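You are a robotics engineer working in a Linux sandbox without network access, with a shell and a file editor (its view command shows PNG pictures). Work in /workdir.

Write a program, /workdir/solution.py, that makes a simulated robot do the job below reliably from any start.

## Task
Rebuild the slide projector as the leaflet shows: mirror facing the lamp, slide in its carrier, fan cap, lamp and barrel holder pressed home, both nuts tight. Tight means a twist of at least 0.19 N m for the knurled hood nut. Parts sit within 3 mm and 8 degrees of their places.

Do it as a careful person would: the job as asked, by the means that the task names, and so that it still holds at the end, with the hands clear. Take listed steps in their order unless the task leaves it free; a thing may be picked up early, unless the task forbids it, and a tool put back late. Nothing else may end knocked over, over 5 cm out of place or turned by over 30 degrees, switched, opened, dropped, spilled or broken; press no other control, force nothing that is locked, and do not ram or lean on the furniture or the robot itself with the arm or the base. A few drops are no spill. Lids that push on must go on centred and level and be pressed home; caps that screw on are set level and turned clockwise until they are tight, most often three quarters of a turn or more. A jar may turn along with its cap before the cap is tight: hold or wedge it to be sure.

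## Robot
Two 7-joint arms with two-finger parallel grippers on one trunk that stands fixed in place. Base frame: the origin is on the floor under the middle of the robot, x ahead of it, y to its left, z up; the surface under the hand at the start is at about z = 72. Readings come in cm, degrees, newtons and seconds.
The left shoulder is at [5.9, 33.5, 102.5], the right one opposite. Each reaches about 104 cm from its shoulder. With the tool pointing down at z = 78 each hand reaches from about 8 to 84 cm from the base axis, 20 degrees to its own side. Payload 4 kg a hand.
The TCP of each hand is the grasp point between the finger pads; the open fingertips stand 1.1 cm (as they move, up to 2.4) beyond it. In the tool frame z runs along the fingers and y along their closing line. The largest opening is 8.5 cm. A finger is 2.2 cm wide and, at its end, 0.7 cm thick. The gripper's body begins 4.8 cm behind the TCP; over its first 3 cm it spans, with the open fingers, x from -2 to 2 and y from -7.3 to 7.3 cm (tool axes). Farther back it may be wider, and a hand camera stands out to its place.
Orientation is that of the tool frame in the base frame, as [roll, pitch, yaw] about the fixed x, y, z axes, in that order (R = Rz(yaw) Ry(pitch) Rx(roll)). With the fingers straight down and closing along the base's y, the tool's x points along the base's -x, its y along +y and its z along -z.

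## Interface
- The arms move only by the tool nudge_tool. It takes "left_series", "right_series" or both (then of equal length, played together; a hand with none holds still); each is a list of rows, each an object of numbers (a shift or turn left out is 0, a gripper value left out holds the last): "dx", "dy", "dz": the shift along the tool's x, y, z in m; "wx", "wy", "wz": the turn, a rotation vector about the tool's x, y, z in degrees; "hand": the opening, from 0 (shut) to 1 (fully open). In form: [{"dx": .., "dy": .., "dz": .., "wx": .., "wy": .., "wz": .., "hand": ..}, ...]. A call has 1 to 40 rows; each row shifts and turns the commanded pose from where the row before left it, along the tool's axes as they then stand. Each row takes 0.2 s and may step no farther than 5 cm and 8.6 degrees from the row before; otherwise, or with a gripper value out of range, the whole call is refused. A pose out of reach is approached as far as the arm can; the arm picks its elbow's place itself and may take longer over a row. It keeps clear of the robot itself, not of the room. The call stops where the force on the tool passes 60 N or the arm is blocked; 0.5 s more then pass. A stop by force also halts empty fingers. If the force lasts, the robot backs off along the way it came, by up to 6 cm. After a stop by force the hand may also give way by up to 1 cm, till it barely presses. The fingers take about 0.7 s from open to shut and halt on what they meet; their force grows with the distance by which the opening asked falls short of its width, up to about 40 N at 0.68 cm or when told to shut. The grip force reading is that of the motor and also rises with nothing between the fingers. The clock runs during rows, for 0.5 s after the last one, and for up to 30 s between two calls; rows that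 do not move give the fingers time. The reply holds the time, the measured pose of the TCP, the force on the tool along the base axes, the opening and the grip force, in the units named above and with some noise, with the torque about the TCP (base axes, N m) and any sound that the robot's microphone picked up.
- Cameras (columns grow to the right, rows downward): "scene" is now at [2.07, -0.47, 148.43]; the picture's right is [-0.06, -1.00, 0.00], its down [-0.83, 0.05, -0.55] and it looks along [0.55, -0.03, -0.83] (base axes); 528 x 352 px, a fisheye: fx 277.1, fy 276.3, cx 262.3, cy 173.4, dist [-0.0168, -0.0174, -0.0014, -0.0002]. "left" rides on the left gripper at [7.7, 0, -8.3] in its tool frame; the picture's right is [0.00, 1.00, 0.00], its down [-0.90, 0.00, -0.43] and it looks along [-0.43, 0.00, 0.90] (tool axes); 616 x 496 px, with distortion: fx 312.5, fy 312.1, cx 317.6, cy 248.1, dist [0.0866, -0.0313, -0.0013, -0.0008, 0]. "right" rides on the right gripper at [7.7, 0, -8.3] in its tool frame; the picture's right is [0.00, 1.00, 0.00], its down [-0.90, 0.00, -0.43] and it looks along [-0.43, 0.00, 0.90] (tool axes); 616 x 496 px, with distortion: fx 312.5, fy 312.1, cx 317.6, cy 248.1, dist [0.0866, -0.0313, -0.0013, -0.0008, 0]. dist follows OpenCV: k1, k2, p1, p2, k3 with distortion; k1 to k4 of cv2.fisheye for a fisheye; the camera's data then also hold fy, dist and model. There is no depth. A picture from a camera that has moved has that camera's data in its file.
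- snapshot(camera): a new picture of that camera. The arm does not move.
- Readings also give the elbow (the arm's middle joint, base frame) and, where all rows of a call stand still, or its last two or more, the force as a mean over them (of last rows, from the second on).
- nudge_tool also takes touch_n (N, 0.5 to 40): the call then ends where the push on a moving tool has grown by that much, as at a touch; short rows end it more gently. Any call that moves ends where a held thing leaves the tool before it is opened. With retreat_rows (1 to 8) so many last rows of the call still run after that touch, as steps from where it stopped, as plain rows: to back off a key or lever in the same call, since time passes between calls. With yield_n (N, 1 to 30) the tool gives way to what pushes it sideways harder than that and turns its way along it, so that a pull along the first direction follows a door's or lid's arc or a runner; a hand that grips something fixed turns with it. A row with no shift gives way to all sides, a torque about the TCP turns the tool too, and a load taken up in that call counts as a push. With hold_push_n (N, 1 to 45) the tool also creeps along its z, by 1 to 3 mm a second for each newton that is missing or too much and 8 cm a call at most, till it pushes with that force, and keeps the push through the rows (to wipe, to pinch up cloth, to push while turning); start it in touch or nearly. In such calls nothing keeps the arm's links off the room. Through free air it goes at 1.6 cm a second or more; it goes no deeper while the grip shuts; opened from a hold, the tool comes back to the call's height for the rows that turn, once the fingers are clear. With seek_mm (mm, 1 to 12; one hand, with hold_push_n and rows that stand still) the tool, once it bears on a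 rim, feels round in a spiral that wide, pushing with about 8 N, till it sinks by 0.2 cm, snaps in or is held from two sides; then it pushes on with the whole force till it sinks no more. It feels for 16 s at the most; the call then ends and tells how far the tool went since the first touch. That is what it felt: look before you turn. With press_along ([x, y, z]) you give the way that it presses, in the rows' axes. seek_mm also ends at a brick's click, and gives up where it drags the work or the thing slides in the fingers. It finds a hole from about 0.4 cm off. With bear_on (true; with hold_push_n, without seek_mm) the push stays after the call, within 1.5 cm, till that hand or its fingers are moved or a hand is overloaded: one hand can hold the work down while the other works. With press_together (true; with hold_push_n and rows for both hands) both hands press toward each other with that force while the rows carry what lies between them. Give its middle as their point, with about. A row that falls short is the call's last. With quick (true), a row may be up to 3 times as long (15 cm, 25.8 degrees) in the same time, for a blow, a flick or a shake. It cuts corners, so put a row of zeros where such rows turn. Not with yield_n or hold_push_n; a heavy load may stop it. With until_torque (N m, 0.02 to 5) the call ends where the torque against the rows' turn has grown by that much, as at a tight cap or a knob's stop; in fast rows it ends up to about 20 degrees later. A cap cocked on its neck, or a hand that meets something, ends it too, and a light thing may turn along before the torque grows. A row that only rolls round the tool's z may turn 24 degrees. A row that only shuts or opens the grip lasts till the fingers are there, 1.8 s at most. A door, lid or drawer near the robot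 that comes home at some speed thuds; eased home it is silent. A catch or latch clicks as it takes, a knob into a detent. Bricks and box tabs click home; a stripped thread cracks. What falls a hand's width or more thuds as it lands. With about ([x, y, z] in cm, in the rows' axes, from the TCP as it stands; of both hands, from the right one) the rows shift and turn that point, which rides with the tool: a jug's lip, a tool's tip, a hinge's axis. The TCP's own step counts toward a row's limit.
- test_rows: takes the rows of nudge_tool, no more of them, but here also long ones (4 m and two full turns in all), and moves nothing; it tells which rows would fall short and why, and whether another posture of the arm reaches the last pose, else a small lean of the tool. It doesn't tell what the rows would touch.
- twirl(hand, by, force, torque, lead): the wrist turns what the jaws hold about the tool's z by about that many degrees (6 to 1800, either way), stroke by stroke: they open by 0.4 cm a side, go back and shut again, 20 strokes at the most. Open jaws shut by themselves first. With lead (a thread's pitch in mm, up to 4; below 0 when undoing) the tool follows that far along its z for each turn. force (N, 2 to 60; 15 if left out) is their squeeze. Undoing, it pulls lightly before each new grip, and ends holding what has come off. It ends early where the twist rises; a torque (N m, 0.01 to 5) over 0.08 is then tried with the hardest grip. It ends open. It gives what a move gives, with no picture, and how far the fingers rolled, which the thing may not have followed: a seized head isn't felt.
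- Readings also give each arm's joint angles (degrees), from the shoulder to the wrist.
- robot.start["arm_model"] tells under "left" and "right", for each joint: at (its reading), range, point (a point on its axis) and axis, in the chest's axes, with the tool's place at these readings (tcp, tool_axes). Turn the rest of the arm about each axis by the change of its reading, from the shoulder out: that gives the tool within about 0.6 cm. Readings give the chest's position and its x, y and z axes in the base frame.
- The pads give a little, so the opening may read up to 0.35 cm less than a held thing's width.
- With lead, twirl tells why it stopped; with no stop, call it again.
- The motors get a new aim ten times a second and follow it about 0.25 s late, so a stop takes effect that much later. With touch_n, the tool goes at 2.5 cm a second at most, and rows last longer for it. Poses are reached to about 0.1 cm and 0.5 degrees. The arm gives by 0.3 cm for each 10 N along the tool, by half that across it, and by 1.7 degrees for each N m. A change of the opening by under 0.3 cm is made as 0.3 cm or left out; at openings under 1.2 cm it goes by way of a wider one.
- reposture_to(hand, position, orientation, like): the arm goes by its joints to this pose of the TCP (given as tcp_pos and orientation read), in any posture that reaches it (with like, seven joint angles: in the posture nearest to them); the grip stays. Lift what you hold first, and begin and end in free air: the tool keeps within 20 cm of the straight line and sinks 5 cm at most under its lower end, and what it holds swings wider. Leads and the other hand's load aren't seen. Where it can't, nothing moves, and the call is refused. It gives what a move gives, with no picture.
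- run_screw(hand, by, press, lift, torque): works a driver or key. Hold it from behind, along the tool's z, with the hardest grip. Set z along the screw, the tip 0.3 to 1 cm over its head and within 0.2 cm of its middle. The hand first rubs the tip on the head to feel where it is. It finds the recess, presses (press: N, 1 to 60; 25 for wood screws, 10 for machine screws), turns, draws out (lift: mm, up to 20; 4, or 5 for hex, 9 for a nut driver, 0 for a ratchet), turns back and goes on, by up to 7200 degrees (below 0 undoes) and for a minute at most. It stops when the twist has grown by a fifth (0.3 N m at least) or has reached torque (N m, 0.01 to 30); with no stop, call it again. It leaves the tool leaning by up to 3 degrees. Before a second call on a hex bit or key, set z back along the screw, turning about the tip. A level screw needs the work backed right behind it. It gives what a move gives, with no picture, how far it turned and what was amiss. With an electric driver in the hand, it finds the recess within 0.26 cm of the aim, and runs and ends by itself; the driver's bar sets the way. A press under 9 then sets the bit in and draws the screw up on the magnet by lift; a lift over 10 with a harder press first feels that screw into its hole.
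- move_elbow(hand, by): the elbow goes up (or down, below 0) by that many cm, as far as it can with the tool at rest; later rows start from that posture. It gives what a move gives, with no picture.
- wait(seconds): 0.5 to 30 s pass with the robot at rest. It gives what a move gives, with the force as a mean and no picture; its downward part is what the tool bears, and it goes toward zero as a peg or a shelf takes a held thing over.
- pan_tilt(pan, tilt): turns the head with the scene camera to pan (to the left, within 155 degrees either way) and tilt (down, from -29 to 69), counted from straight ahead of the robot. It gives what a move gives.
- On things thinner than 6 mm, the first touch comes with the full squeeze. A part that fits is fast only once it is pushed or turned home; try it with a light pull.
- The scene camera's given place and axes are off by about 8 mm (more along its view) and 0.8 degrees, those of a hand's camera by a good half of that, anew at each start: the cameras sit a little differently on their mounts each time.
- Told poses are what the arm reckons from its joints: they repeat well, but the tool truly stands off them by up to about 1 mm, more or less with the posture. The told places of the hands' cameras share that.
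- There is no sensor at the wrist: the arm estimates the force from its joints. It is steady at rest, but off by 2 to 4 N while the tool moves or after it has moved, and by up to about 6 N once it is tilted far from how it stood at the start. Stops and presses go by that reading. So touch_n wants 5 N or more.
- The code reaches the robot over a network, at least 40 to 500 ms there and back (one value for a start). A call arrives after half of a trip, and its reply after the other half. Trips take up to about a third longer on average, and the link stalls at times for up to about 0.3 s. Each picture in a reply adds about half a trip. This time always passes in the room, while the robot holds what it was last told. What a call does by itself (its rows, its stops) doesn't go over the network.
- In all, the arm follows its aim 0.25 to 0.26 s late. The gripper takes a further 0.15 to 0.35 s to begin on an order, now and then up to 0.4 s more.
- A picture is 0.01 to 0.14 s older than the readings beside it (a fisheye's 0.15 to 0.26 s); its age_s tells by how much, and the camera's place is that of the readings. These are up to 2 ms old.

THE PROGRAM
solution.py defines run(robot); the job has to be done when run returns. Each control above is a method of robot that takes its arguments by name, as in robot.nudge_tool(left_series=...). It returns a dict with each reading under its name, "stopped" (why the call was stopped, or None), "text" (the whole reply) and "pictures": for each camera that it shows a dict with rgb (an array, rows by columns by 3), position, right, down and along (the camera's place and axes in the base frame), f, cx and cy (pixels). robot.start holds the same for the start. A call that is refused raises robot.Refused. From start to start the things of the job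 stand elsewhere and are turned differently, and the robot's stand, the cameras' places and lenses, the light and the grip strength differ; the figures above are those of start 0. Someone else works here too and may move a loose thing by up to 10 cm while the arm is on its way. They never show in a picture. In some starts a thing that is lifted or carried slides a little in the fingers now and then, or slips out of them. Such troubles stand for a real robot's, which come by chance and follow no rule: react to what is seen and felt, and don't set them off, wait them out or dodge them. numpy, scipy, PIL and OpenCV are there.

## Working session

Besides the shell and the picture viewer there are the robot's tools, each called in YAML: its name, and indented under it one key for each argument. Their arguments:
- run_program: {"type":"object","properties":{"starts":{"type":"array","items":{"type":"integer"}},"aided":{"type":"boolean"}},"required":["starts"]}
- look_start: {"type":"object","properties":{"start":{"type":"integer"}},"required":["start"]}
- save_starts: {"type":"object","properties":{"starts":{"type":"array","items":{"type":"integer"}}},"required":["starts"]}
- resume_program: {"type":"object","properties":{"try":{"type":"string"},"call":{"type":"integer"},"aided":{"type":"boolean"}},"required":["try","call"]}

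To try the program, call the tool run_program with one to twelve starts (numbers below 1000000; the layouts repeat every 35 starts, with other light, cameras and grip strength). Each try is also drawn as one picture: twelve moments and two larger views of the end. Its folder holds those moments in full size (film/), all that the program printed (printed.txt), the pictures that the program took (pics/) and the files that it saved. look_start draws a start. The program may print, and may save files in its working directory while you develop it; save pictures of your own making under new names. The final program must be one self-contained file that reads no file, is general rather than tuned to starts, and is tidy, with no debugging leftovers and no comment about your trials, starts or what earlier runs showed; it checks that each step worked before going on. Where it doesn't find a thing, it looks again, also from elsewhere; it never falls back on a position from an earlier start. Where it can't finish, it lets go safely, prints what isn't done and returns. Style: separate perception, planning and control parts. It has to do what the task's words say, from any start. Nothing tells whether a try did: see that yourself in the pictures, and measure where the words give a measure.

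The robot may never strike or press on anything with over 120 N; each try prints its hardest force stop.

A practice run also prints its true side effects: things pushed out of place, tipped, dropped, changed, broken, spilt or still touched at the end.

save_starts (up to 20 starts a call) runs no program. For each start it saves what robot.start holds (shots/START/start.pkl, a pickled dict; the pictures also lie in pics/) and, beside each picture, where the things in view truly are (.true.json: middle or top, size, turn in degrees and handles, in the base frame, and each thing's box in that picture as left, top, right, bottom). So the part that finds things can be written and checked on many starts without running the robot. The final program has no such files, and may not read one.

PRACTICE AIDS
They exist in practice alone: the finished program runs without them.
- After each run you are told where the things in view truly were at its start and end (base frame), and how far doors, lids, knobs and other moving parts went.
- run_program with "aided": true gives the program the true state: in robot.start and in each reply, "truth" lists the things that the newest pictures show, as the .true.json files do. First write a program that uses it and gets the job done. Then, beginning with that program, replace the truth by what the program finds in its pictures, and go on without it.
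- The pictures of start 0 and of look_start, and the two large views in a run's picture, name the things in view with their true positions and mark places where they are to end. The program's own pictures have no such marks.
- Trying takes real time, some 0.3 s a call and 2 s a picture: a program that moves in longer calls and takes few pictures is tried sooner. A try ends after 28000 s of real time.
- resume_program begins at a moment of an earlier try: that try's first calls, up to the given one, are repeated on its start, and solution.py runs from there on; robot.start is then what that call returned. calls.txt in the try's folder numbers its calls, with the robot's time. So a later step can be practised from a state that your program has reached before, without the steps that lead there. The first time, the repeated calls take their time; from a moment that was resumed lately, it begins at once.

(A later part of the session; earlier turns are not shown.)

```bash
cd /workdir && cat src/50_kinematics.py src/55_ways.py src/70_arm.py; cat dev/sv.py; cat dev/e3.py
```

```text
# ======================================================================================
# Planning: arm kinematics
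# ======================================================================================

ARM_ROLLS = np.array([-25.0, 0, -50, 25, -75, -100])      # values of the third joint that are tried


def rotations(axis, degrees):
    """Rotation matrices about one axis for an array of angles."""
    cross = np.cross(np.eye(3), axis)
    angles = np.radians(degrees)[..., None, None]
    return np.eye(3) + np.sin(angles) * cross + (1 - np.cos(angles)) * (cross @ cross)


def wrapped(degrees):
    return (degrees + 180) % 360 - 180


class Kinematics:
    """An arm with a shoulder, an elbow and a ball wrist, built from the robot's own model."""

    def __init__(self, model, chest):
        self.limits = np.array(model["range"], float)
        self.axes, self.points = unit(model["axis"]) @ chest[:3, :3].T, apply(chest, model["point"])
        self.tool = chest @ pose_of(model["tcp"], Rotation.from_matrix(np.transpose(model["tool_axes"])).as_matrix())
        links = self.links(-np.array([model["at"]], float))[0]
        self.axes = np.einsum("jab,jb->ja", links[:, :3, :3], self.axes)
        self.points = np.einsum("jab,jb->ja", links[:, :3, :3], self.points) + links[:, :3, 3]
        self.tool = links[6] @ self.tool
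        self.wrist_in_tool = apply(inverse(self.tool), self.points[5])

    def links(self, joints):
        """How far the link after each joint has moved from where it is at zero angles."""
        links = np.tile(np.eye(4), joints.shape + (1, 1))
        for j in range(joints.shape[1]):
            links[:, j, :3, :3] = rotations(self.axes[j], joints[:, j])
            links[:, j, :3, 3] = self.points[j] - links[:, j, :3, :3] @ self.points[j]
            if j:
                links[:, j] = links[:, j - 1] @ links[:, j]
        return links

    def forward(self, joints):
        return self.links(np.atleast_2d(joints))[:, 6] @ self.tool

    def place_wrists(self, wrists, rolls):
        """The first four joints that bring the wrist to these points, and the miss."""
        away = wrists - self.points[1]
        bend = 2 * np.degrees(np.arccos(np.clip(np.linalg.norm(away, axis=1) / 74, 0, 0.99)))
        slope = np.degrees(np.arctan2(np.hypot(away[:, 0], away[:, 1]), away[:, 2]))
        heading = np.degrees(np.arctan2(away[:, 1], away[:, 0])) * self.axes[0, 2]
        joints = np.c_[heading, slope - 0.43 * bend * np.cos(np.radians(rolls)), rolls, bend]
        for _ in range(9):
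            links = self.links(joints)
            turns = links[:, :, :3, :3]
            reached = turns[:, 3] @ self.points[5] + links[:, 3, :3, 3]
            levers = reached[:, None] - np.einsum("njab,jb->nja", turns, self.points[:4]) - links[:, :, :3, 3]
            motion = np.radians(np.cross(np.einsum("njab,jb->nja", turns, self.axes[:4]), levers))[:, (0, 1, 3)]
            miss = wrists - reached
            step = np.linalg.solve(motion @ motion.transpose(0, 2, 1) + 1e-4 * np.eye(3), motion @ miss[..., None])
            joints[:, (0, 1, 3)] += np.clip(step[..., 0], -20, 20)
        return joints, np.linalg.norm(miss, axis=1)

    def solve(self, poses):
        """For each pose the handiest joint angles and their cost, infinite where out of reach."""
        poses = np.repeat(np.reshape(poses, (-1, 4, 4)), len(ARM_ROLLS), 0)
        wrists = poses[:, :3, :3] @ self.wrist_in_tool + poses[:, :3, 3]
        arm, miss = self.place_wrists(wrists, np.resize(ARM_ROLLS, len(poses)))
        rest = self.links(arm)[:, 3, :3, :3].transpose(0, 2, 1) @ poses[:, :3, :3] @ self.tool[:3, :3].T
        basis = np.column_stack([np.cross(self.axes[5], self.axes[4]), self.axes[5], self.axes[4]])
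        m = basis.T @ rest @ basis
        wrist = np.degrees([np.arctan2(m[:, 1, 2], m[:, 0, 2]), np.arccos(np.clip(m[:, 2, 2], -1, 1)),
                            np.arctan2(m[:, 2, 1], -m[:, 2, 0]) * np.sign(self.axes[6] @ self.axes[4])]).T
        joints = wrapped(np.c_[arm, wrist])
        margins = np.minimum(joints - self.limits[:, 0], self.limits[:, 1] - joints)
        margins[:, 5] = np.minimum(margins[:, 5], joints[:, 5] - 8)
        costs = (((joints[:, 2] - ARM_ROLLS[0]) / 60) ** 2 + (np.maximum(22 - margins, 0) ** 2).sum(1) / 150
                 + (joints[:, 4] / 110) ** 2 + (joints[:, 6] / 220) ** 2)
        costs[(miss > 0.05) | (margins.min(1) < 4) | (wrists[:, 0] < 20)] = np.inf
        costs, joints = costs.reshape(-1, len(ARM_ROLLS)), joints.reshape(-1, len(ARM_ROLLS), 7)
        rows, best = np.arange(len(costs)), costs.argmin(1)
        return joints[rows, best], costs[rows, best]


# ======================================================================================
# Planning: clearances, ways and viewpoints
# ======================================================================================

SMALL_MOVE = 35         # joint travel up to which the tool goes in a straight line


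class Obstacles:
    """The bench and the known things, less some, for judging clearances."""

    def __init__(self, world, without=()):
        self.level, self.bench = world.level, world.bench.pose
        clouds = [apply(thing.pose, thing.kind.shape.cloud) for thing in world.known(without)]
        if self.bench is not None:
            clouds.append(apply(self.bench, BENCH.shape.outline[0]))
        self.points = np.vstack(clouds + [np.zeros((1, 3))])

    def clearance(self, shape, pose, enough):
        """The gap between a posed shape and all else, counted up to enough."""
        corners = apply(pose, shape.corners)
        least = min(enough, corners[:, 2].min() - self.level)
        if self.bench is not None:
            least = min(least, BENCH.shape.distance(apply(inverse(self.bench), corners)).min())
        near = self.points[self.points[:, 2] > corners[:, 2].min() - enough]
        return min(least, shape.gap_to(apply(inverse(pose), near), enough))


def between(start, end, shares):
    offset = offset_between(start, end)
    return [offset_by(start, offset * share) for share in shares]


def raised(pose, height):
    return shift(z=height) @ pose


def leg_clearance(kinematics, obstacles, body, start, end, enough):
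    """The least clearance on the way between two (pose, joints) stops."""
    if abs(end[1] - start[1]).max() <= SMALL_MOVE:
        distance, angle = apart(start[0], end[0])
        poses = between(start[0], end[0], np.linspace(0, 1, 2 + int(distance / 1.5 + angle / 8)))
    else:
        poses = kinematics.forward(np.linspace(start[1], end[1], 2 + int(abs(end[1] - start[1]).max() / 3)))
    least = enough
    for pose in poses:
        least = min(least, obstacles.clearance(body, pose, enough))
        if least < 0:
            break
    return least


def plan_way(kinematics, obstacles, body, start, end):
    """The (pose, joints) stops that take the body to the end, over and round the obstacles."""
    def aloft(stop, z, inward):
        back = unit((kinematics.points[1] - stop[0][:3, 3]) * (1, 1, 0)) * inward
        pose = shift(*back[:2], z - stop[0][2, 3]) @ stop[0]
        joints, costs = kinematics.solve(pose)
        if apart(pose, stop[0])[0] < 0.5:
            return []
        return [(pose, joints[0])] if np.isfinite(costs[0]) else [None]

    wanted = 2.5
    at_ends = [obstacles.clearance(body, stop[0], wanted) - 0.15 for stop in (start, end)]
    top = max(start[0][2, 3], end[0][2, 3])
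    detours = sorted(product((0, 4, 8, 13, 19), (0, 6, 14), (0, 6, 14)), key=sum)
    best, best_spare = [end], -np.inf
    for vias in [[]] + [aloft(start, top + rise, a) + aloft(end, top + rise, b) for rise, a, b in detours]:
        if any(via is None for via in vias):
            continue
        stops, spare = [start, *vias, end], 0
        for k, (a, b) in enumerate(zip(stops, stops[1:])):
            short = abs(b[1] - a[1]).max() <= SMALL_MOVE
            needed = min([1.2 if short else wanted - 0.2] + [at_ends[0]] * (short and k == 0) + [at_ends[1]] * (short and b is end))
            spare = min(spare, leg_clearance(kinematics, obstacles, body, a, b, wanted) - needed)
            if spare <= best_spare:
                break
        if spare > best_spare:
            best, best_spare = stops[1:], spare
        if spare >= 0:
            break
    return best if best_spare > -1 else None


def viewing_pose(target, distance, heading, dip):
    """The tool's pose for a look at the target along a heading, dipping below level."""
    camera = turn(Z, heading) @ turn(Y, 90 + dip) @ turn(Z, 90) @ shift(z=-distance)
    return shift(*target) @ camera @ inverse(CAMERA_IN_TOOL)


# ======================================================================================
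# Control: one arm
# ======================================================================================

class Setback(Exception):
    """Something did not go as planned; the step can be tried afresh."""


class Arm:
    """Turns poses into the robot's calls and keeps the latest readings."""

    def __init__(self, robot, side):
        self.robot, self.side, self.reply = robot, side, robot.start
        chest = pose_of(robot.start["chest position"], np.transpose(robot.start["chest axes"]))
        self.kinematics = Kinematics(robot.start["arm_model"][side], chest)
        self.outward = np.sign(self.kinematics.points[1, 1])
        self.camera = Camera()
        self.aim = self.pose        # the commanded pose, to which rows add
        self.load = None            # the thing in the fingers
        self.hold = None            # its pose in the tool's frame

    def reading(self, name):
        return np.array(self.reply[f"{self.side}_{name}"], float)

    @property
    def pose(self):
        return pose_of(self.reading("tcp_pos"), Rotation.from_euler("xyz", self.reading("orientation"), degrees=True).as_matrix())

    @property
    def joints(self):
        return self.reading("joint angles")

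    @property
    def gap(self):
        return float(self.reading("finger_gap"))

    @property
    def stopped(self):
        return self.reply.get("stopped")

    def call(self, control, aim, **arguments):
        """Run a control; the robot drops its commanded pose where it did not get there."""
        self.reply = getattr(self.robot, control)(**arguments)
        arrived = aim is not None and not self.stopped and np.all(np.less(apart(aim, self.pose), (0.35, 1.2)))
        self.aim = aim if arrived else self.pose
        return arrived

    def rows(self, rows, aim, **options):
        return self.call("nudge_tool", aim, **{f"{self.side}_series": rows}, **options)

    def straight(self, pose, step=4.0, rest=0, gap=None, **options):
        """Go in a straight line, step cm a row, and rest for some rows; tells if it arrived."""
        distance, angle = apart(self.aim, pose)
        count = min(40 - rest, max(1, int(np.ceil(max(distance / step, angle / 7)))))
        poses = between(self.aim, pose, np.linspace(0, 1, count + 1))
        rows = []
        for before, after in zip(poses, poses[1:]):
            local = inverse(before) @ after
            rows.append(dict(zip(("dx", "dy", "dz", "wx", "wy", "wz"), map(float, (*local[:3, 3] / 100, *rotation_vector(local))))))
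        if gap is not None:
            rows[0]["hand"] = float(np.clip(gap / FULL_GAP, 0, 1))
        return self.rows(rows + [{}] * rest, pose, **options)

    def go(self, pose, joints):
        """Go to a pose in free air: by a straight line if it is near, else by the joints."""
        if abs(joints - self.joints).max() <= SMALL_MOVE and self.straight(pose):
            return True
        if self.stopped:
            return False
        try:
            orientation = Rotation.from_matrix(pose[:3, :3]).as_euler("xyz", degrees=True)
            return self.call("reposture_to", pose, hand=self.side, position=pose[:3, 3].tolist(),
                             orientation=orientation.tolist(), like=joints.tolist())
        except self.robot.Refused:
            return False

    def set_gap(self, gap):
        self.rows([{"hand": float(np.clip(gap / FULL_GAP, 0, 1))}], self.aim)

    def look(self):
        self.rows([{}], self.aim)
        return View(self.robot.snapshot(camera=self.side)["pictures"][self.side], self.camera, self.gap)
import pickle,glob,sys,time,os
from core import *
np.set_printoptions(suppress=True,linewidth=170)
def load(run):
    out={};truth={}
    for h in 'rl':
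        cam=Camera();V=[]
        for f in sorted(glob.glob(f'/workdir/runs/{run}/{h}[sc][0-9].pkl')):
            p=pickle.load(open(f,'rb'));v=View(p,cam,8.51);v.name=f[-7:-4];v.read=p.get('read');V.append(v)
            for t in p['truth']:
                L=truth.setdefault(t['name'],[])
                if not any(np.allclose(t['centre'],u['centre'],atol=.3) for u in L): L.append(t)
        out[h]=V
    return out,truth
RUNS=['009_start9']+[f'010_start{i}' for i in (8,29,6,14,15,20)]
def overlay(v,items,scale=2,crop=None,pad=15):
    im=(255*(v.rgb[...,::-1]/255.)**.7).astype(np.uint8)
    px=np.vstack([v.project(apply(T,Contour(v,s,T,[v.fingers]).points)) for s,T in items]+[np.zeros((0,2))])
    lo,hi=np.zeros(2,int),v.size
    if crop:
        c=np.vstack([v.project(apply(T,s.corners)) for s,T in items]);c=c[c[:,0]>-99]
        if len(c):
            lo=np.clip(c.min(0)-pad,0,v.size-20).astype(int);hi=np.clip(c.max(0)+pad,lo+20,v.size).astype(int)
        scale=crop/max(hi-lo)
    im=cv2.resize(im[lo[1]:hi[1],lo[0]:hi[0]],None,fx=scale,fy=scale,interpolation=cv2.INTER_CUBIC)
    for q in (px-lo+.5)*scale-.5: cv2.circle(im,(int(round(q[0]*8)),int(round(q[1]*8))),5,(0,255,0),-1,cv2.LINE_AA,3)
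    return im
def sheet(ims,cols,f='/workdir/dev/m.png'):
    H=max(i.shape[0] for i in ims);W=max(i.shape[1] for i in ims)
    ims=[cv2.copyMakeBorder(i,0,H-i.shape[0],0,W-i.shape[1],0) for i in ims]
    while len(ims)%cols: ims.append(np.zeros_like(ims[0]))
    cv2.imwrite(f,np.vstack([np.hstack(ims[i:i+cols]) for i in range(0,len(ims),cols)]))
import pickle,time
def run(robot):
    arms=[Arm(robot,s) for s in('right','left')];w=World()
    tr={t['name']:t for t in robot.start['truth']}
    def shot(a,T,name):
        q,c=a.kinematics.solve(T)
        if not np.isfinite(c[0]): print(name,'no ik');return
        ok=a.go(T,q[0])
        a.rows([{}],a.aim);o=robot.snapshot(camera=a.side);pickle.dump(dict(o['pictures'][a.side],truth=o.get('truth'),read=a.pose),open(name+'.pkl','wb'))
        if not ok: print(name,'short')
    bx,by=tr['projector base']['centre'][:2] if 'projector base' in tr else (59,-3)
    def park(a):
        T=shift(36,a.outward*50,102)@turn(X,180);a.go(T,a.kinematics.solve(T)[0][0])
    park(arms[1])
    for a in arms:
        s=a.outward;n=a.side[0]
        for k,(x,y,d) in enumerate([(40,37,80),(70,37,97),(70,12,97),(40,12,80)]): shot(a,viewing_pose((x,s*y,72),38,180,d),f'{n}s{k}')
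        for k,(h,d) in enumerate([(90,60),(180,75),(270,60)]): shot(a,viewing_pose((bx,by,76),27,h,d),f'{n}c{k}')
        if a is arms[0]: park(a)
```

View /workdir/start0/pics/000_scene.png

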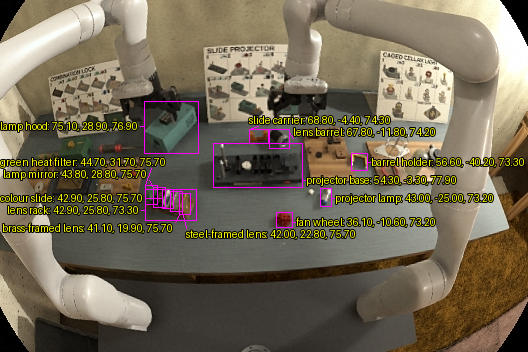

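```bash
cd /workdir && cat dev/mont.py; head -60 dev/tab.txt; cat shots/0/pics/000_scene.true.json | head -c 2500; ls runs runs/010_start8
```

```text
import sys,cv2,pickle,numpy as np
# usage: mont.py cols scale flags files...   flags: r=rotate180, g=gamma, c=crop rows0:360, -=none
cols=int(sys.argv[1]);sc=float(sys.argv[2]);fl=sys.argv[3]
ims=[]
for f in sys.argv[4:]:
    im=pickle.load(open(f,'rb'))['rgb'][...,::-1] if f.endswith('pkl') else cv2.imread(f)
    if 'c' in fl: im=im[:380]
    if 'm' in fl: im=im[120:460,128:508]
    if 'r' in fl: im=im[::-1,::-1]
    if 'g' in fl: im=(255*(im/255.)**.6).astype(np.uint8)
    im=cv2.resize(np.ascontiguousarray(im),None,fx=sc,fy=sc,interpolation=cv2.INTER_CUBIC if sc>1 else cv2.INTER_AREA)
    cv2.putText(im,f.split('/')[-1][:-4],(3,14),0,.5,(0,255,255),1); ims.append(im)
H=max(i.shape[0] for i in ims);W=max(i.shape[1] for i in ims)
ims=[cv2.copyMakeBorder(i,0,H-i.shape[0],0,W-i.shape[1],0) for i in ims]
while len(ims)%cols: ims.append(np.zeros_like(ims[0]))
cv2.imwrite('/workdir/dev/m.png',np.vstack([np.hstack(ims[i:i+cols]) for i in range(0,len(ims),cols)]))
== lamp mirror 35
  0 [43.8, 28.8, 75.7] [0.6, 5.0, 5.0] -107.0 0 [73.2, 78.2] 
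  1 [58.0, 37.0, 75.7] [0.6, 5.0, 5.0] -116.0 0 [73.2, 78.2] 
  2 [50.9, 23.2, 75.7] [0.6, 5.0, 5.0] -85.0 0 [73.2, 78.2] 
  3 [53.1, 40.3, 75.7] [0.6, 5.0, 5.0] -106.0 0 [73.2, 78.2] 
  4 [51.2, 38.2, 75.7] [0.6, 5.0, 5.0] -120.0 0 [73.2, 78.2] 
  5 [53.8, 29.7, 75.7] [0.6, 5.0, 5.0] -105.0 0 [73.2, 78.2] 
  6 [56.4, 20.4, 75.7] [0.6, 5.0, 5.0] -83.0 0 [73.2, 78.2] 
  7 [54.9, 38.2, 75.7] [0.6, 5.0, 5.0] -101.0 0 [73.2, 78.2] 
  8 [51.0, 27.4, 75.7] [0.6, 5.0, 5.0] -75.0 0 [73.2, 78.2] 
  9 [48.7, 31.7, 75.7] [0.6, 5.0, 5.0] -112.0 0 [73.2, 78.2] 
  10 [53.3, 35.9, 75.7] [0.6, 5.0, 5.0] -82.0 0 [73.2, 78.2] 
  11 [53.6, 23.4, 75.7] [0.6, 5.0, 5.0] -111.0 0 [73.2, 78.2] 
  12 [54.7, 32.9, 75.7] [0.6, 5.0, 5.0] -104.0 0 [73.2, 78.2] 
  13 [55.3, 33.2, 75.7] [0.6, 5.0, 5.0] -111.0 0 [73.2, 78.2] 
  14 [51.2, 19.7, 75.7] [0.6, 5.0, 5.0] -96.0 0 [73.2, 78.2] 
  15 [51.9, 31.1, 75.7] [0.6, 5.0, 5.0] -71.0 0 [73.2, 78.2] 
  16 [46.2, 15.7, 75.7] [0.6, 5.0, 5.0] -107.0 0 [73.2, 78.2] 
  17 [51.8, 27.0, 75.7] [0.6, 5.0, 5.0] -95.0 0 [73.2, 78.2] 
  18 [50.7, 32.0, 75.7] [0.6, 5.0, 5.0] -75.0 0 [73.2, 78.2] 
  19 [46.1, 16.3, 75.7] [0.6, 5.0, 5.0] -90.0 0 [73.2, 78.2] 
  20 [44.2, 27.0, 75.7] [0.6, 5.0, 5.0] -67.0 0 [73.2, 78.2] 
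  21 [42.2, 34.7, 75.7] [0.6, 5.0, 5.0] -87.0 0 [73.2, 78.2] 
  22 [56.1, 22.2, 75.7] [0.6, 5.0, 5.0] -66.0 0 [73.2, 78.2] 
  23 [49.6, 40.8, 75.7] [0.6, 5.0, 5.0] -98.0 0 [73.2, 78.2] 
  24 [50.8, 24.9, 75.7] [0.6, 5.0, 5.0] -50.0 0 [73.2, 78.2] 
  25 [54.8, 29.3, 75.7] [0.6, 5.0, 5.0] -94.0 0 [73.2, 78.2] 
  26 [56.2, 29.2, 75.7] [0.6, 5.0, 5.0] -86.0 0 [73.2, 78.2] 
  27 [56.3, 32.4, 75.7] [0.6, 5.0, 5.0] -112.0 0 [73.2, 78.2] 
  28 [58.0, 19.5, 75.7] [0.6, 5.0, 5.0] -90.0 0 [73.2, 78.2] 
  29 [51.7, 19.3, 75.7] [0.6, 5.0, 5.0] -94.0 0 [73.2, 78.2] 
  30 [56.3, 28.9, 75.7] [0.6, 5.0, 5.0] -97.0 0 [73.2, 78.2] 
  31 [61.0, 31.6, 75.7] [0.6, 5.0, 5.0] -124.0 0 [73.2, 78.2] 
  32 [53.2, 28.9, 75.7] [0.6, 5.0, 5.0] -107.0 0 [73.2, 78.2] 
  33 [51.1, 30.7, 75.7] [0.6, 5.0, 5.0] -89.0 0 [73.2, 78.2] 
  34 [51.3, 20.7, 75.7] [0.6, 5.0, 5.0] -116.0 0 [73.2, 78.2] 
== brass-framed lens 35
  0 [41.1, 19.9, 75.7] [0.6, 5.0, 5.0] -107.0 0 [73.2, 78.2] 
  1 [54.0, 28.7, 75.7] [0.6, 5.0, 5.0] -116.0 0 [73.2, 78.2] 
  2 [51.6, 13.9, 75.7] [0.6, 5.0, 5.0] -85.0 0 [73.2, 78.2] 
  3 [50.5, 31.4, 75.7] [0.6, 5.0, 5.0] -106.0 0 [73.2, 78.2] 
  4 [46.5, 30.2, 75.7] [0.6, 5.0, 5.0] -120.0 0 [73.2, 78.2] 
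  5 [51.4, 20.8, 75.7] [0.6, 5.0, 5.0] -105.0 0 [73.2, 78.2] 
  6 [57.5, 11.2, 75.7] [0.6, 5.0, 5.0] -83.0 0 [73.2, 78.2] 
  7 [53.1, 29.0, 75.7] [0.6, 5.0, 5.0] -101.0 0 [73.2, 78.2] 
  8 [53.4, 18.4, 75.7] [0.6, 5.0, 5.0] -75.0 0 [73.2, 78.2] 
  9 [45.2, 23.1, 75.7] [0.6, 5.0, 5.0] -112.0 0 [73.2, 78.2] 
  10 [54.6, 26.7, 75.7] [0.6, 5.0, 5.0] -82.0 0 [73.2, 78.2] 
  11 [50.2, 14.7, 75.7] [0.6, 5.0, 5.0] -111.0 0 [73.2, 78.2] 
  12 [52.5, 23.9, 75.7] [0.6, 5.0, 5.0] -104.0 0 [73.2, 78.2] 
  13 [52.1, 24.5, 75.7] [0.6, 5.0, 5.0] -111.0 0 [73.2, 78.2] 
  14 [50.1, 10.5, 75.7] [0.6, 5.0, 5.0] -96.0 0 [73.2, 78.2] 
  15 [55.0, 22.3, 75.7] [0.6, 5.0, 5.0] -71.0 0 [73.2, 78.2] 
  16 [43.5, 6.8, 75.7] [0.6, 5.0, 5.0] -107.0 0 [73.2, 78.2] 
  17 [50.9, 17.7, 75.7] [0.6, 5.0, 5.0] -95.0 0 [73.2, 78.2] 
  18 [53.1, 23.1, 75.7] [0.6, 5.0, 5.0] -75.0 0 [73.2, 78.2] 
  19 [46.1, 7.0, 75.7] [0.6, 5.0, 5.0] -90.0 0 [73.2, 78.2] 
  20 [47.8, 18.4, 75.7] [0.6, 5.0, 5.0] -67.0 0 [73.2, 78.2] 
  21 [42.6, 25.4, 75.7] [0.6, 5.0, 5.0] -87.0 0 [73.2, 78.2] 
  22 [59.8, 13.7, 75.7] [0.6, 5.0, 5.0] -66.0 0 [73.2, 78.2] 
{"time_s": 0.0, "things": [{"name": "lamp mirror", "centre": [43.8, 28.8, 75.7], "size": [0.6, 5.0, 5.0], "yaw": -107.0, "tilt": 0, "foot_top_z": [73.2, 78.2], "box": [153, 187, 165, 207]}, {"name": "brass-framed lens", "centre": [41.1, 19.9, 75.7], "size": [0.6, 5.0, 5.0], "yaw": -107.0, "tilt": 0, "foot_top_z": [73.2, 78.2], "box": [179, 193, 190, 214]}, {"name": "green heat filter", "centre": [44.7, 31.7, 75.7], "size": [0.6, 5.0, 5.0], "yaw": -107.0, "tilt": 0, "foot_top_z": [73.2, 78.2], "box": [145, 185, 157, 204]}, {"name": "steel-framed lens", "centre": [42.0, 22.8, 75.7], "size": [0.6, 5.0, 5.0], "yaw": -107.0, "tilt": 0, "foot_top_z": [73.2, 78.2], "box": [170, 191,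 182, 211]}, {"name": "fan wheel", "centre": [36.1, -10.6, 73.2], "size": [4.8, 4.8, 2.4], "yaw": -65.0, "tilt": 0, "foot_top_z": [72.0, 74.4], "box": [276, 212, 292, 227]}, {"name": "slide carrier", "centre": [68.8, -4.4, 74.3], "size": [1.4, 6.4, 4.6], "yaw": -172.0, "tilt": 0, "foot_top_z": [72.0, 76.6], "box": [249, 129, 268, 143]}, {"name": "colour slide", "centre": [42.9, 25.8, 75.7], "size": [0.3, 5.0, 5.0], "yaw": -107.0, "tilt": 0, "foot_top_z": [73.2, 78.2], "box": [162, 189, 173, 208]}, {"name": "lens barrel", "centre": [67.8, -11.8, 74.2], "size": [6.2, 4.7, 4.7], "yaw": -144.0, "tilt": 127, "foot_top_z": [70.7, 77.7], "box": [269, 129, 289, 148]}, {"name": "lamp hood", "centre": [75.1, 28.9, 76.9], "size": [18.9, 9.8, 9.9], "yaw": 149.0, "tilt": 0, "foot_top_z": [72.0, 81.9], "box": [144, 101, 198, 153]}, {"name": "fan cap", "centre": [45.2, -20.4, 72.6], "size": [1.6, 1.6, 1.2], "yaw": -110.0, "tilt": 0, "foot_top_z": [72.0, 73.2]}, {"name": "projector lamp", "centre": [43.0, -25.0, 73.2], "size": [2.4, 2.4, 6.6], "yaw": 151.0, "tilt": 91, "foot_top_z": [71.9, 74.4], "box": [320, 188, 331, 206]}, {"name": "barrel holder", "centre": [56.6, -40.2, 73.3], "size": [1.4, 6.4, 5.5], "yaw": -90.0, "tilt": 92, "foot_top_z": [72.0, 74.5], "box": [351, 153, 367, 170]}, {"name": "knurled hood nut", "centre": [65.5, -30.9, 73.7], "size": [2.4, 2.4, 1.5], "yaw": 98.0, "tilt": 0, "foot_top_z": [73.0, 74.5]}, {"name": "knurled hood nut", "centre": [59.4, -25.4, 73.7], "size": [2.4, 2.4, 1.5], "yaw": -86.0, "tilt": 0, "foot_top_z": [73.0, 74.5]}, {"name": "projector base", "centre": [54.3, -3.3, 77.9], "size": [29.5, 11.6, 11.8], "yaw": -90.0, "tilt": 0, "foot_top_z": [72.0, 83.7], "box": [213, 143, 302, 187]}, {"name": "lens rack", "centre": [42.9, 25.8, 73.3], "size": [15.6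, 7.2, 2.6],runs:
002_start1
004_start0
005_start0
006_start0
007_start0
008_start0
009_start9
010_start14
010_start15
010_start20
010_start29
010_start6
010_start8

runs/010_start8:
calls.txt
film
film.png
lc0.pkl
lc1.pkl
lc2.pkl
ls0.pkl
ls1.pkl
ls2.pkl
ls3.pkl
pics
printed.txt
rc0.pkl
rc1.pkl
rc2.pkl
rs0.pkl
rs1.pkl
rs2.pkl
rs3.pkl
solution.py
```

```bash
cd /workdir && python3 dev/mont.py 4 0.75 - runs/010_start20/ls[0-3].pkl runs/010_start20/rs[0-3].pkl; grep -A36 -E "== (fan wheel|projector lamp|fan cap)" dev/tab.txt | cut -c1-90 | head -120
```

```text
== fan wheel 35
  0 [36.1, -10.6, 73.2] [4.8, 4.8, 2.4] -65.0 0 [72.0, 74.4] 
  1 [73.9, 12.1, 73.2] [4.8, 4.8, 2.4] -134.0 0 [72.0, 74.4] 
  2 [46.1, -42.3, 73.2] [4.8, 4.8, 2.4] 136.0 0 [72.0, 74.4] 
  3 [41.3, -16.9, 73.2] [4.8, 4.8, 2.4] 102.0 0 [72.0, 74.4] 
  4 [66.1, -31.0, 73.2] [4.8, 4.8, 2.4] 24.0 0 [72.0, 74.4] 
  5 [60.3, -41.4, 73.2] [4.8, 4.8, 2.4] 175.0 0 [72.0, 74.4] 
  6 [76.2, -18.4, 73.2] [4.8, 4.8, 2.4] -82.0 0 [72.0, 74.4] 
  7 [57.3, -31.1, 73.2] [4.8, 4.8, 2.4] -65.0 0 [72.0, 74.4] 
  8 [40.6, -6.3, 73.2] [4.8, 4.8, 2.4] -153.0 0 [72.0, 74.4] 
  9 [39.0, -28.3, 73.2] [4.8, 4.8, 2.4] 140.0 0 [72.0, 74.4] 
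  10 [86.9, -28.6, 73.2] [4.8, 4.8, 2.4] -68.0 0 [72.0, 74.4] 
  11 [67.0, -1.6, 73.2] [4.8, 4.8, 2.4] 5.0 0 [72.0, 74.4] 
  12 [35.2, -15.1, 73.2] [4.8, 4.8, 2.4] -12.0 0 [72.0, 74.4] 
  13 [46.8, -29.7, 73.2] [4.8, 4.8, 2.4] 180.0 0 [72.0, 74.4] 
  14 [66.6, -1.6, 73.2] [4.8, 4.8, 2.4] -39.0 0 [72.0, 74.4] 
  15 [70.9, -4.6, 73.2] [4.8, 4.8, 2.4] 49.0 0 [72.0, 74.4] 
  16 [41.2, -20.2, 73.2] [4.8, 4.8, 2.4] -102.0 0 [72.0, 74.4] 
  17 [38.1, 5.0, 73.2] [4.8, 4.8, 2.4] 175.0 0 [72.0, 74.4] 
  18 [65.8, -7.6, 73.2] [4.8, 4.8, 2.4] 125.0 0 [72.0, 74.4] 
  19 [43.2, -3.5, 73.2] [4.8, 4.8, 2.4] -91.0 0 [72.0, 74.4] 
  20 [34.7, -3.8, 73.2] [4.8, 4.8, 2.4] 3.0 0 [72.0, 74.4] 
  21 [71.7, 2.1, 73.2] [4.8, 4.8, 2.4] 81.0 0 [72.0, 74.4] 
  22 [79.1, -16.9, 73.2] [4.8, 4.8, 2.4] -71.0 0 [72.0, 74.4] 
  23 [36.1, -23.1, 73.2] [4.8, 4.8, 2.4] -100.0 0 [72.0, 74.4] 
  24 [41.3, -27.5, 73.2] [4.8, 4.8, 2.4] -92.0 0 [72.0, 74.4] 
  25 [40.8, -19.7, 73.2] [4.8, 4.8, 2.4] -105.0 0 [72.0, 74.4] 
  26 [42.3, -14.6, 73.2] [4.8, 4.8, 2.4] 167.0 0 [72.0, 74.4] 
  27 [38.5, -33.6, 73.2] [4.8, 4.8, 2.4] -49.0 0 [72.0, 74.4] 
  28 [71.5, -6.8, 73.2] [4.8, 4.8, 2.4] 20.0 0 [72.0, 74.4] 
  29 [72.0, -5.7, 73.2] [4.8, 4.8, 2.4] 132.0 0 [72.0, 74.4] 
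  30 [51.8, -32.2, 74.2] [4.8, 4.8, 2.4] -169.0 0 [73.0, 75.4] 
  31 [46.9, -5.4, 73.2] [4.8, 4.8, 2.4] 23.0 0 [72.0, 74.4] 
  32 [75.0, -16.9, 73.2] [4.8, 4.8, 2.4] 165.0 0 [72.0, 74.4] 
  33 [58.5, -18.2, 74.2] [4.8, 4.8, 2.4] 149.0 0 [73.0, 75.4] 
  34 [68.3, -9.6, 73.2] [4.8, 4.8, 2.4] 56.0 0 [72.0, 74.4] 
== slide carrier 35
--
== fan cap 35
  0 [45.2, -20.4, 72.6] [1.6, 1.6, 1.2] -110.0 0 [72.0, 73.2] 
  1 [43.1, 17.4, 72.6] [1.6, 1.6, 1.2] 21.0 0 [72.0, 73.2] 
  2 [43.0, -26.6, 72.6] [1.6, 1.6, 1.2] 106.0 0 [72.0, 73.2] 
  3 [69.0, 3.3, 72.6] [1.6, 1.6, 1.2] -88.0 0 [72.0, 73.2] 
  4 [78.8, -4.9, 72.6] [1.6, 1.6, 1.2] -159.0 0 [72.0, 73.2] 
  5 [54.5, -23.9, 73.6] [1.6, 1.6, 1.2] -111.0 0 [73.0, 74.2] 
  6 [50.9, -33.3, 72.6] [1.6, 1.6, 1.2] 163.0 0 [72.0, 73.2] 
  7 [65.7, 1.0, 72.6] [1.6, 1.6, 1.2] 103.0 0 [72.0, 73.2] 
  8 [36.3, -26.5, 72.6] [1.6, 1.6, 1.2] 165.0 0 [72.0, 73.2] 
  9 [56.2, -36.1, 72.6] [1.6, 1.6, 1.2] 108.0 180 [72.0, 73.2] 
  10 [69.0, 15.3, 72.6] [1.6, 1.6, 1.2] 180.0 0 [72.0, 73.2] 
  11 [61.6, -33.4, 73.6] [1.6, 1.6, 1.2] 33.0 0 [73.0, 74.2] 
  12 [66.3, 8.9, 72.6] [1.6, 1.6, 1.2] -73.0 0 [72.0, 73.2] 
  13 [73.1, 13.2, 72.6] [1.6, 1.6, 1.2] 159.0 0 [72.0, 73.2] 
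  14 [42.1, -9.2, 72.6] [1.6, 1.6, 1.2] 12.0 0 [72.0, 73.2] 
  15 [58.7, -42.2, 72.6] [1.6, 1.6, 1.2] 15.0 0 [72.0, 73.2] 
  16 [63.7, -24.6, 72.6] [1.6, 1.6, 1.2] 10.0 0 [72.0, 73.2] 
  17 [72.2, -12.5, 72.6] [1.6, 1.6, 1.2] 168.0 0 [72.0, 73.2] 
  18 [69.9, -36.2, 72.6] [1.6, 1.6, 1.2] 145.0 0 [72.0, 73.2] 
  19 [43.4, -9.9, 72.6] [1.6, 1.6, 1.2] 88.0 0 [72.0, 73.2] 
  20 [36.6, -26.2, 72.6] [1.6, 1.6, 1.2] 75.0 0 [72.0, 73.2] 
  21 [37.0, -10.0, 72.6] [1.6, 1.6, 1.2] 130.0 0 [72.0, 73.2] 
  22 [45.2, -18.9, 72.6] [1.6, 1.6, 1.2] 143.0 0 [72.0, 73.2] 
  23 [65.1, -31.6, 72.6] [1.6, 1.6, 1.2] 98.0 0 [72.0, 73.2] 
  24 [44.8, 9.3, 72.6] [1.6, 1.6, 1.2] -63.0 0 [72.0, 73.2] 
  25 [41.4, -37.2, 72.6] [1.6, 1.6, 1.2] 28.0 0 [72.0, 73.2] 
  26 [49.8, -7.8, 72.6] [1.6, 1.6, 1.2] 176.0 0 [72.0, 73.2] 
  27 [41.2, 5.1, 72.6] [1.6, 1.6, 1.2] 36.0 0 [72.0, 73.2] 
  28 [71.5, -19.6, 72.6] [1.6, 1.6, 1.2] 28.0 0 [72.0, 73.2] 
  29 [41.0, 1.7, 72.6] [1.6, 1.6, 1.2] -133.0 0 [72.0, 73.2] 
  30 [40.0, -26.6, 72.6] [1.6, 1.6, 1.2] -73.0 0 [72.0, 73.2] 
  31 [47.3, -15.9, 72.6] [1.6, 1.6, 1.2] -57.0 0 [72.0, 73.2] 
  32 [48.6, 9.9, 72.6] [1.6, 1.6, 1.2] -38.0 0 [72.0, 73.2] 
  33 [61.1, -25.0, 73.6] [1.6, 1.6, 1.2] 142.0 0 [73.0, 74.2] 
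  34 [44.8, -10.7, 72.6] [1.6, 1.6, 1.2] 2.0 0 [72.0, 73.2] 
== projector lamp 35
  0 [43.0, -25.0, 73.2] [2.4, 2.4, 6.6] 151.0 91 [71.9, 74.4] 
  1 [81.1, -27.3, 73.2] [2.4, 2.4, 6.6] 95.0 91 [71.9, 74.4] 
  2 [69.9, -14.9, 73.2] [2.4, 2.4, 6.6] -171.0 91 [71.9, 74.4] 
  3 [66.1, -21.9, 74.2] [2.4, 2.4, 6.6] -108.0 91 [72.7, 75.6] 
  4 [69.5, -4.5, 73.2] [2.4, 2.4, 6.6] 85.0 91 [71.9, 74.4] 
  5 [47.0, -41.1, 73.2] [2.4, 2.4, 6.6] 73.0 91 [71.9, 74.4] 
  6 [54.8, -40.0, 73.2] [2.4, 2.4, 6.6] 150.0 91 [71.9, 74.4] 
  7 [71.4, -6.7, 73.2] [2.4, 2.4, 6.6] 86.0 91 [71.9, 74.4] 
  8 [68.9, -5.3, 73.2] [2.4, 2.4, 6.6] -168.0 91 [71.9, 74.4] 
  9 [78.9, -4.8, 73.2] [2.4, 2.4, 6.6] 40.0 91 [71.9, 74.4] 
  10 [76.3, -10.1, 73.2] [2.4, 2.4, 6.6] -93.0 91 [71.9, 74.4] 
  11 [66.4, -48.8, 73.2] [2.4, 2.4, 6.6] 116.0 91 [71.5, 74.9] 
  12 [44.5, -34.4, 73.2] [2.4, 2.4, 6.6] -92.0 91 [71.9, 74.4] 
  13 [77.4, 2.9, 73.2] [2.4, 2.4, 6.6] -145.0 91 [71.9, 74.4] 
  14 [40.8, -26.9, 73.2] [2.4, 2.4, 6.6] -131.0 91 [71.9, 74.4] 
  15 [65.0, -42.7, 73.2] [2.4, 2.4, 6.6] 29.0 91 [71.9, 74.4] 
  16 [77.8, -47.7, 73.2] [2.4, 2.4, 6.6] -146.0 91 [71.9, 74.4] 
  17 [65.5, -39.8, 73.2] [2.4, 2.4, 6.6] 9.0 91 [71.9, 74.4] 
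  18 [63.2, -37.6, 73.2] [2.4, 2.4, 6.6] 140.0 91 [71.9, 74.4] 
  19 [56.5, -32.8, 74.2] [2.4, 2.4, 6.6] -68.0 91 [72.9, 75.5] 
  20 [52.1, -38.3, 73.8] [2.4, 2.4, 6.6] -55.0 72 [71.6, 76.0] 
  21 [53.3, -9.4, 73.2] [2.4, 2.4, 6.6] 86.0 91 [71.7, 74.6] 
  22 [77.8, -22.4, 73.2] [2.4, 2.4, 6.6] 107.0 91 [71.7, 74.6] 
  23 [74.6, -30.1, 73.2] [2.4, 2.4, 6.6] -106.0 91 [71.5, 74.9] 
  24 [43.2, -19.6, 73.2] [2.4, 2.4, 6.6] 37.0 91 [71.9, 74.4] 
  25 [56.6, -31.6, 74.2] [2.4, 2.4, 6.6] -129.0 91 [72.9, 75.4] 
  26 [74.7, -6.8, 73.2] [2.4, 2.4, 6.6] -22.0 91 [71.9, 74.4] 
  27 [85.2, -30.7, 73.2] [2.4, 2.4, 6.6] -89.0 91 [71.9, 74.4] 
  28 [48.3, -18.3, 73.2] [2.4, 2.4, 6.6] -88.0 91 [71.9, 74.4] 
  29 [43.3, -20.9, 73.2] [2.4, 2.4, 6.6] 2.0 91 [71.9, 74.4] 
  30 [63.0, -32.0, 74.2] [2.4, 2.4, 6.6] 164.0 91 [72.7, 75.6] 
  31 [50.8, -34.7, 73.2] [2.4, 2.4, 6.6] -67.0 91 [71.9, 74.4] 
  32 [76.3, -10.7, 73.2] [2.4, 2.4, 6.6] -174.0 91 [71.9, 74.4] 
  33 [71.3, -35.6, 73.2] [2.4, 2.4, 6.6] 153.0 91 [71.9, 74.4] 
  34 [65.7, -51.7, 73.2] [2.4, 2.4, 6.6] -11.0 91 [71.9, 74.4] 
== barrel holder 35
```

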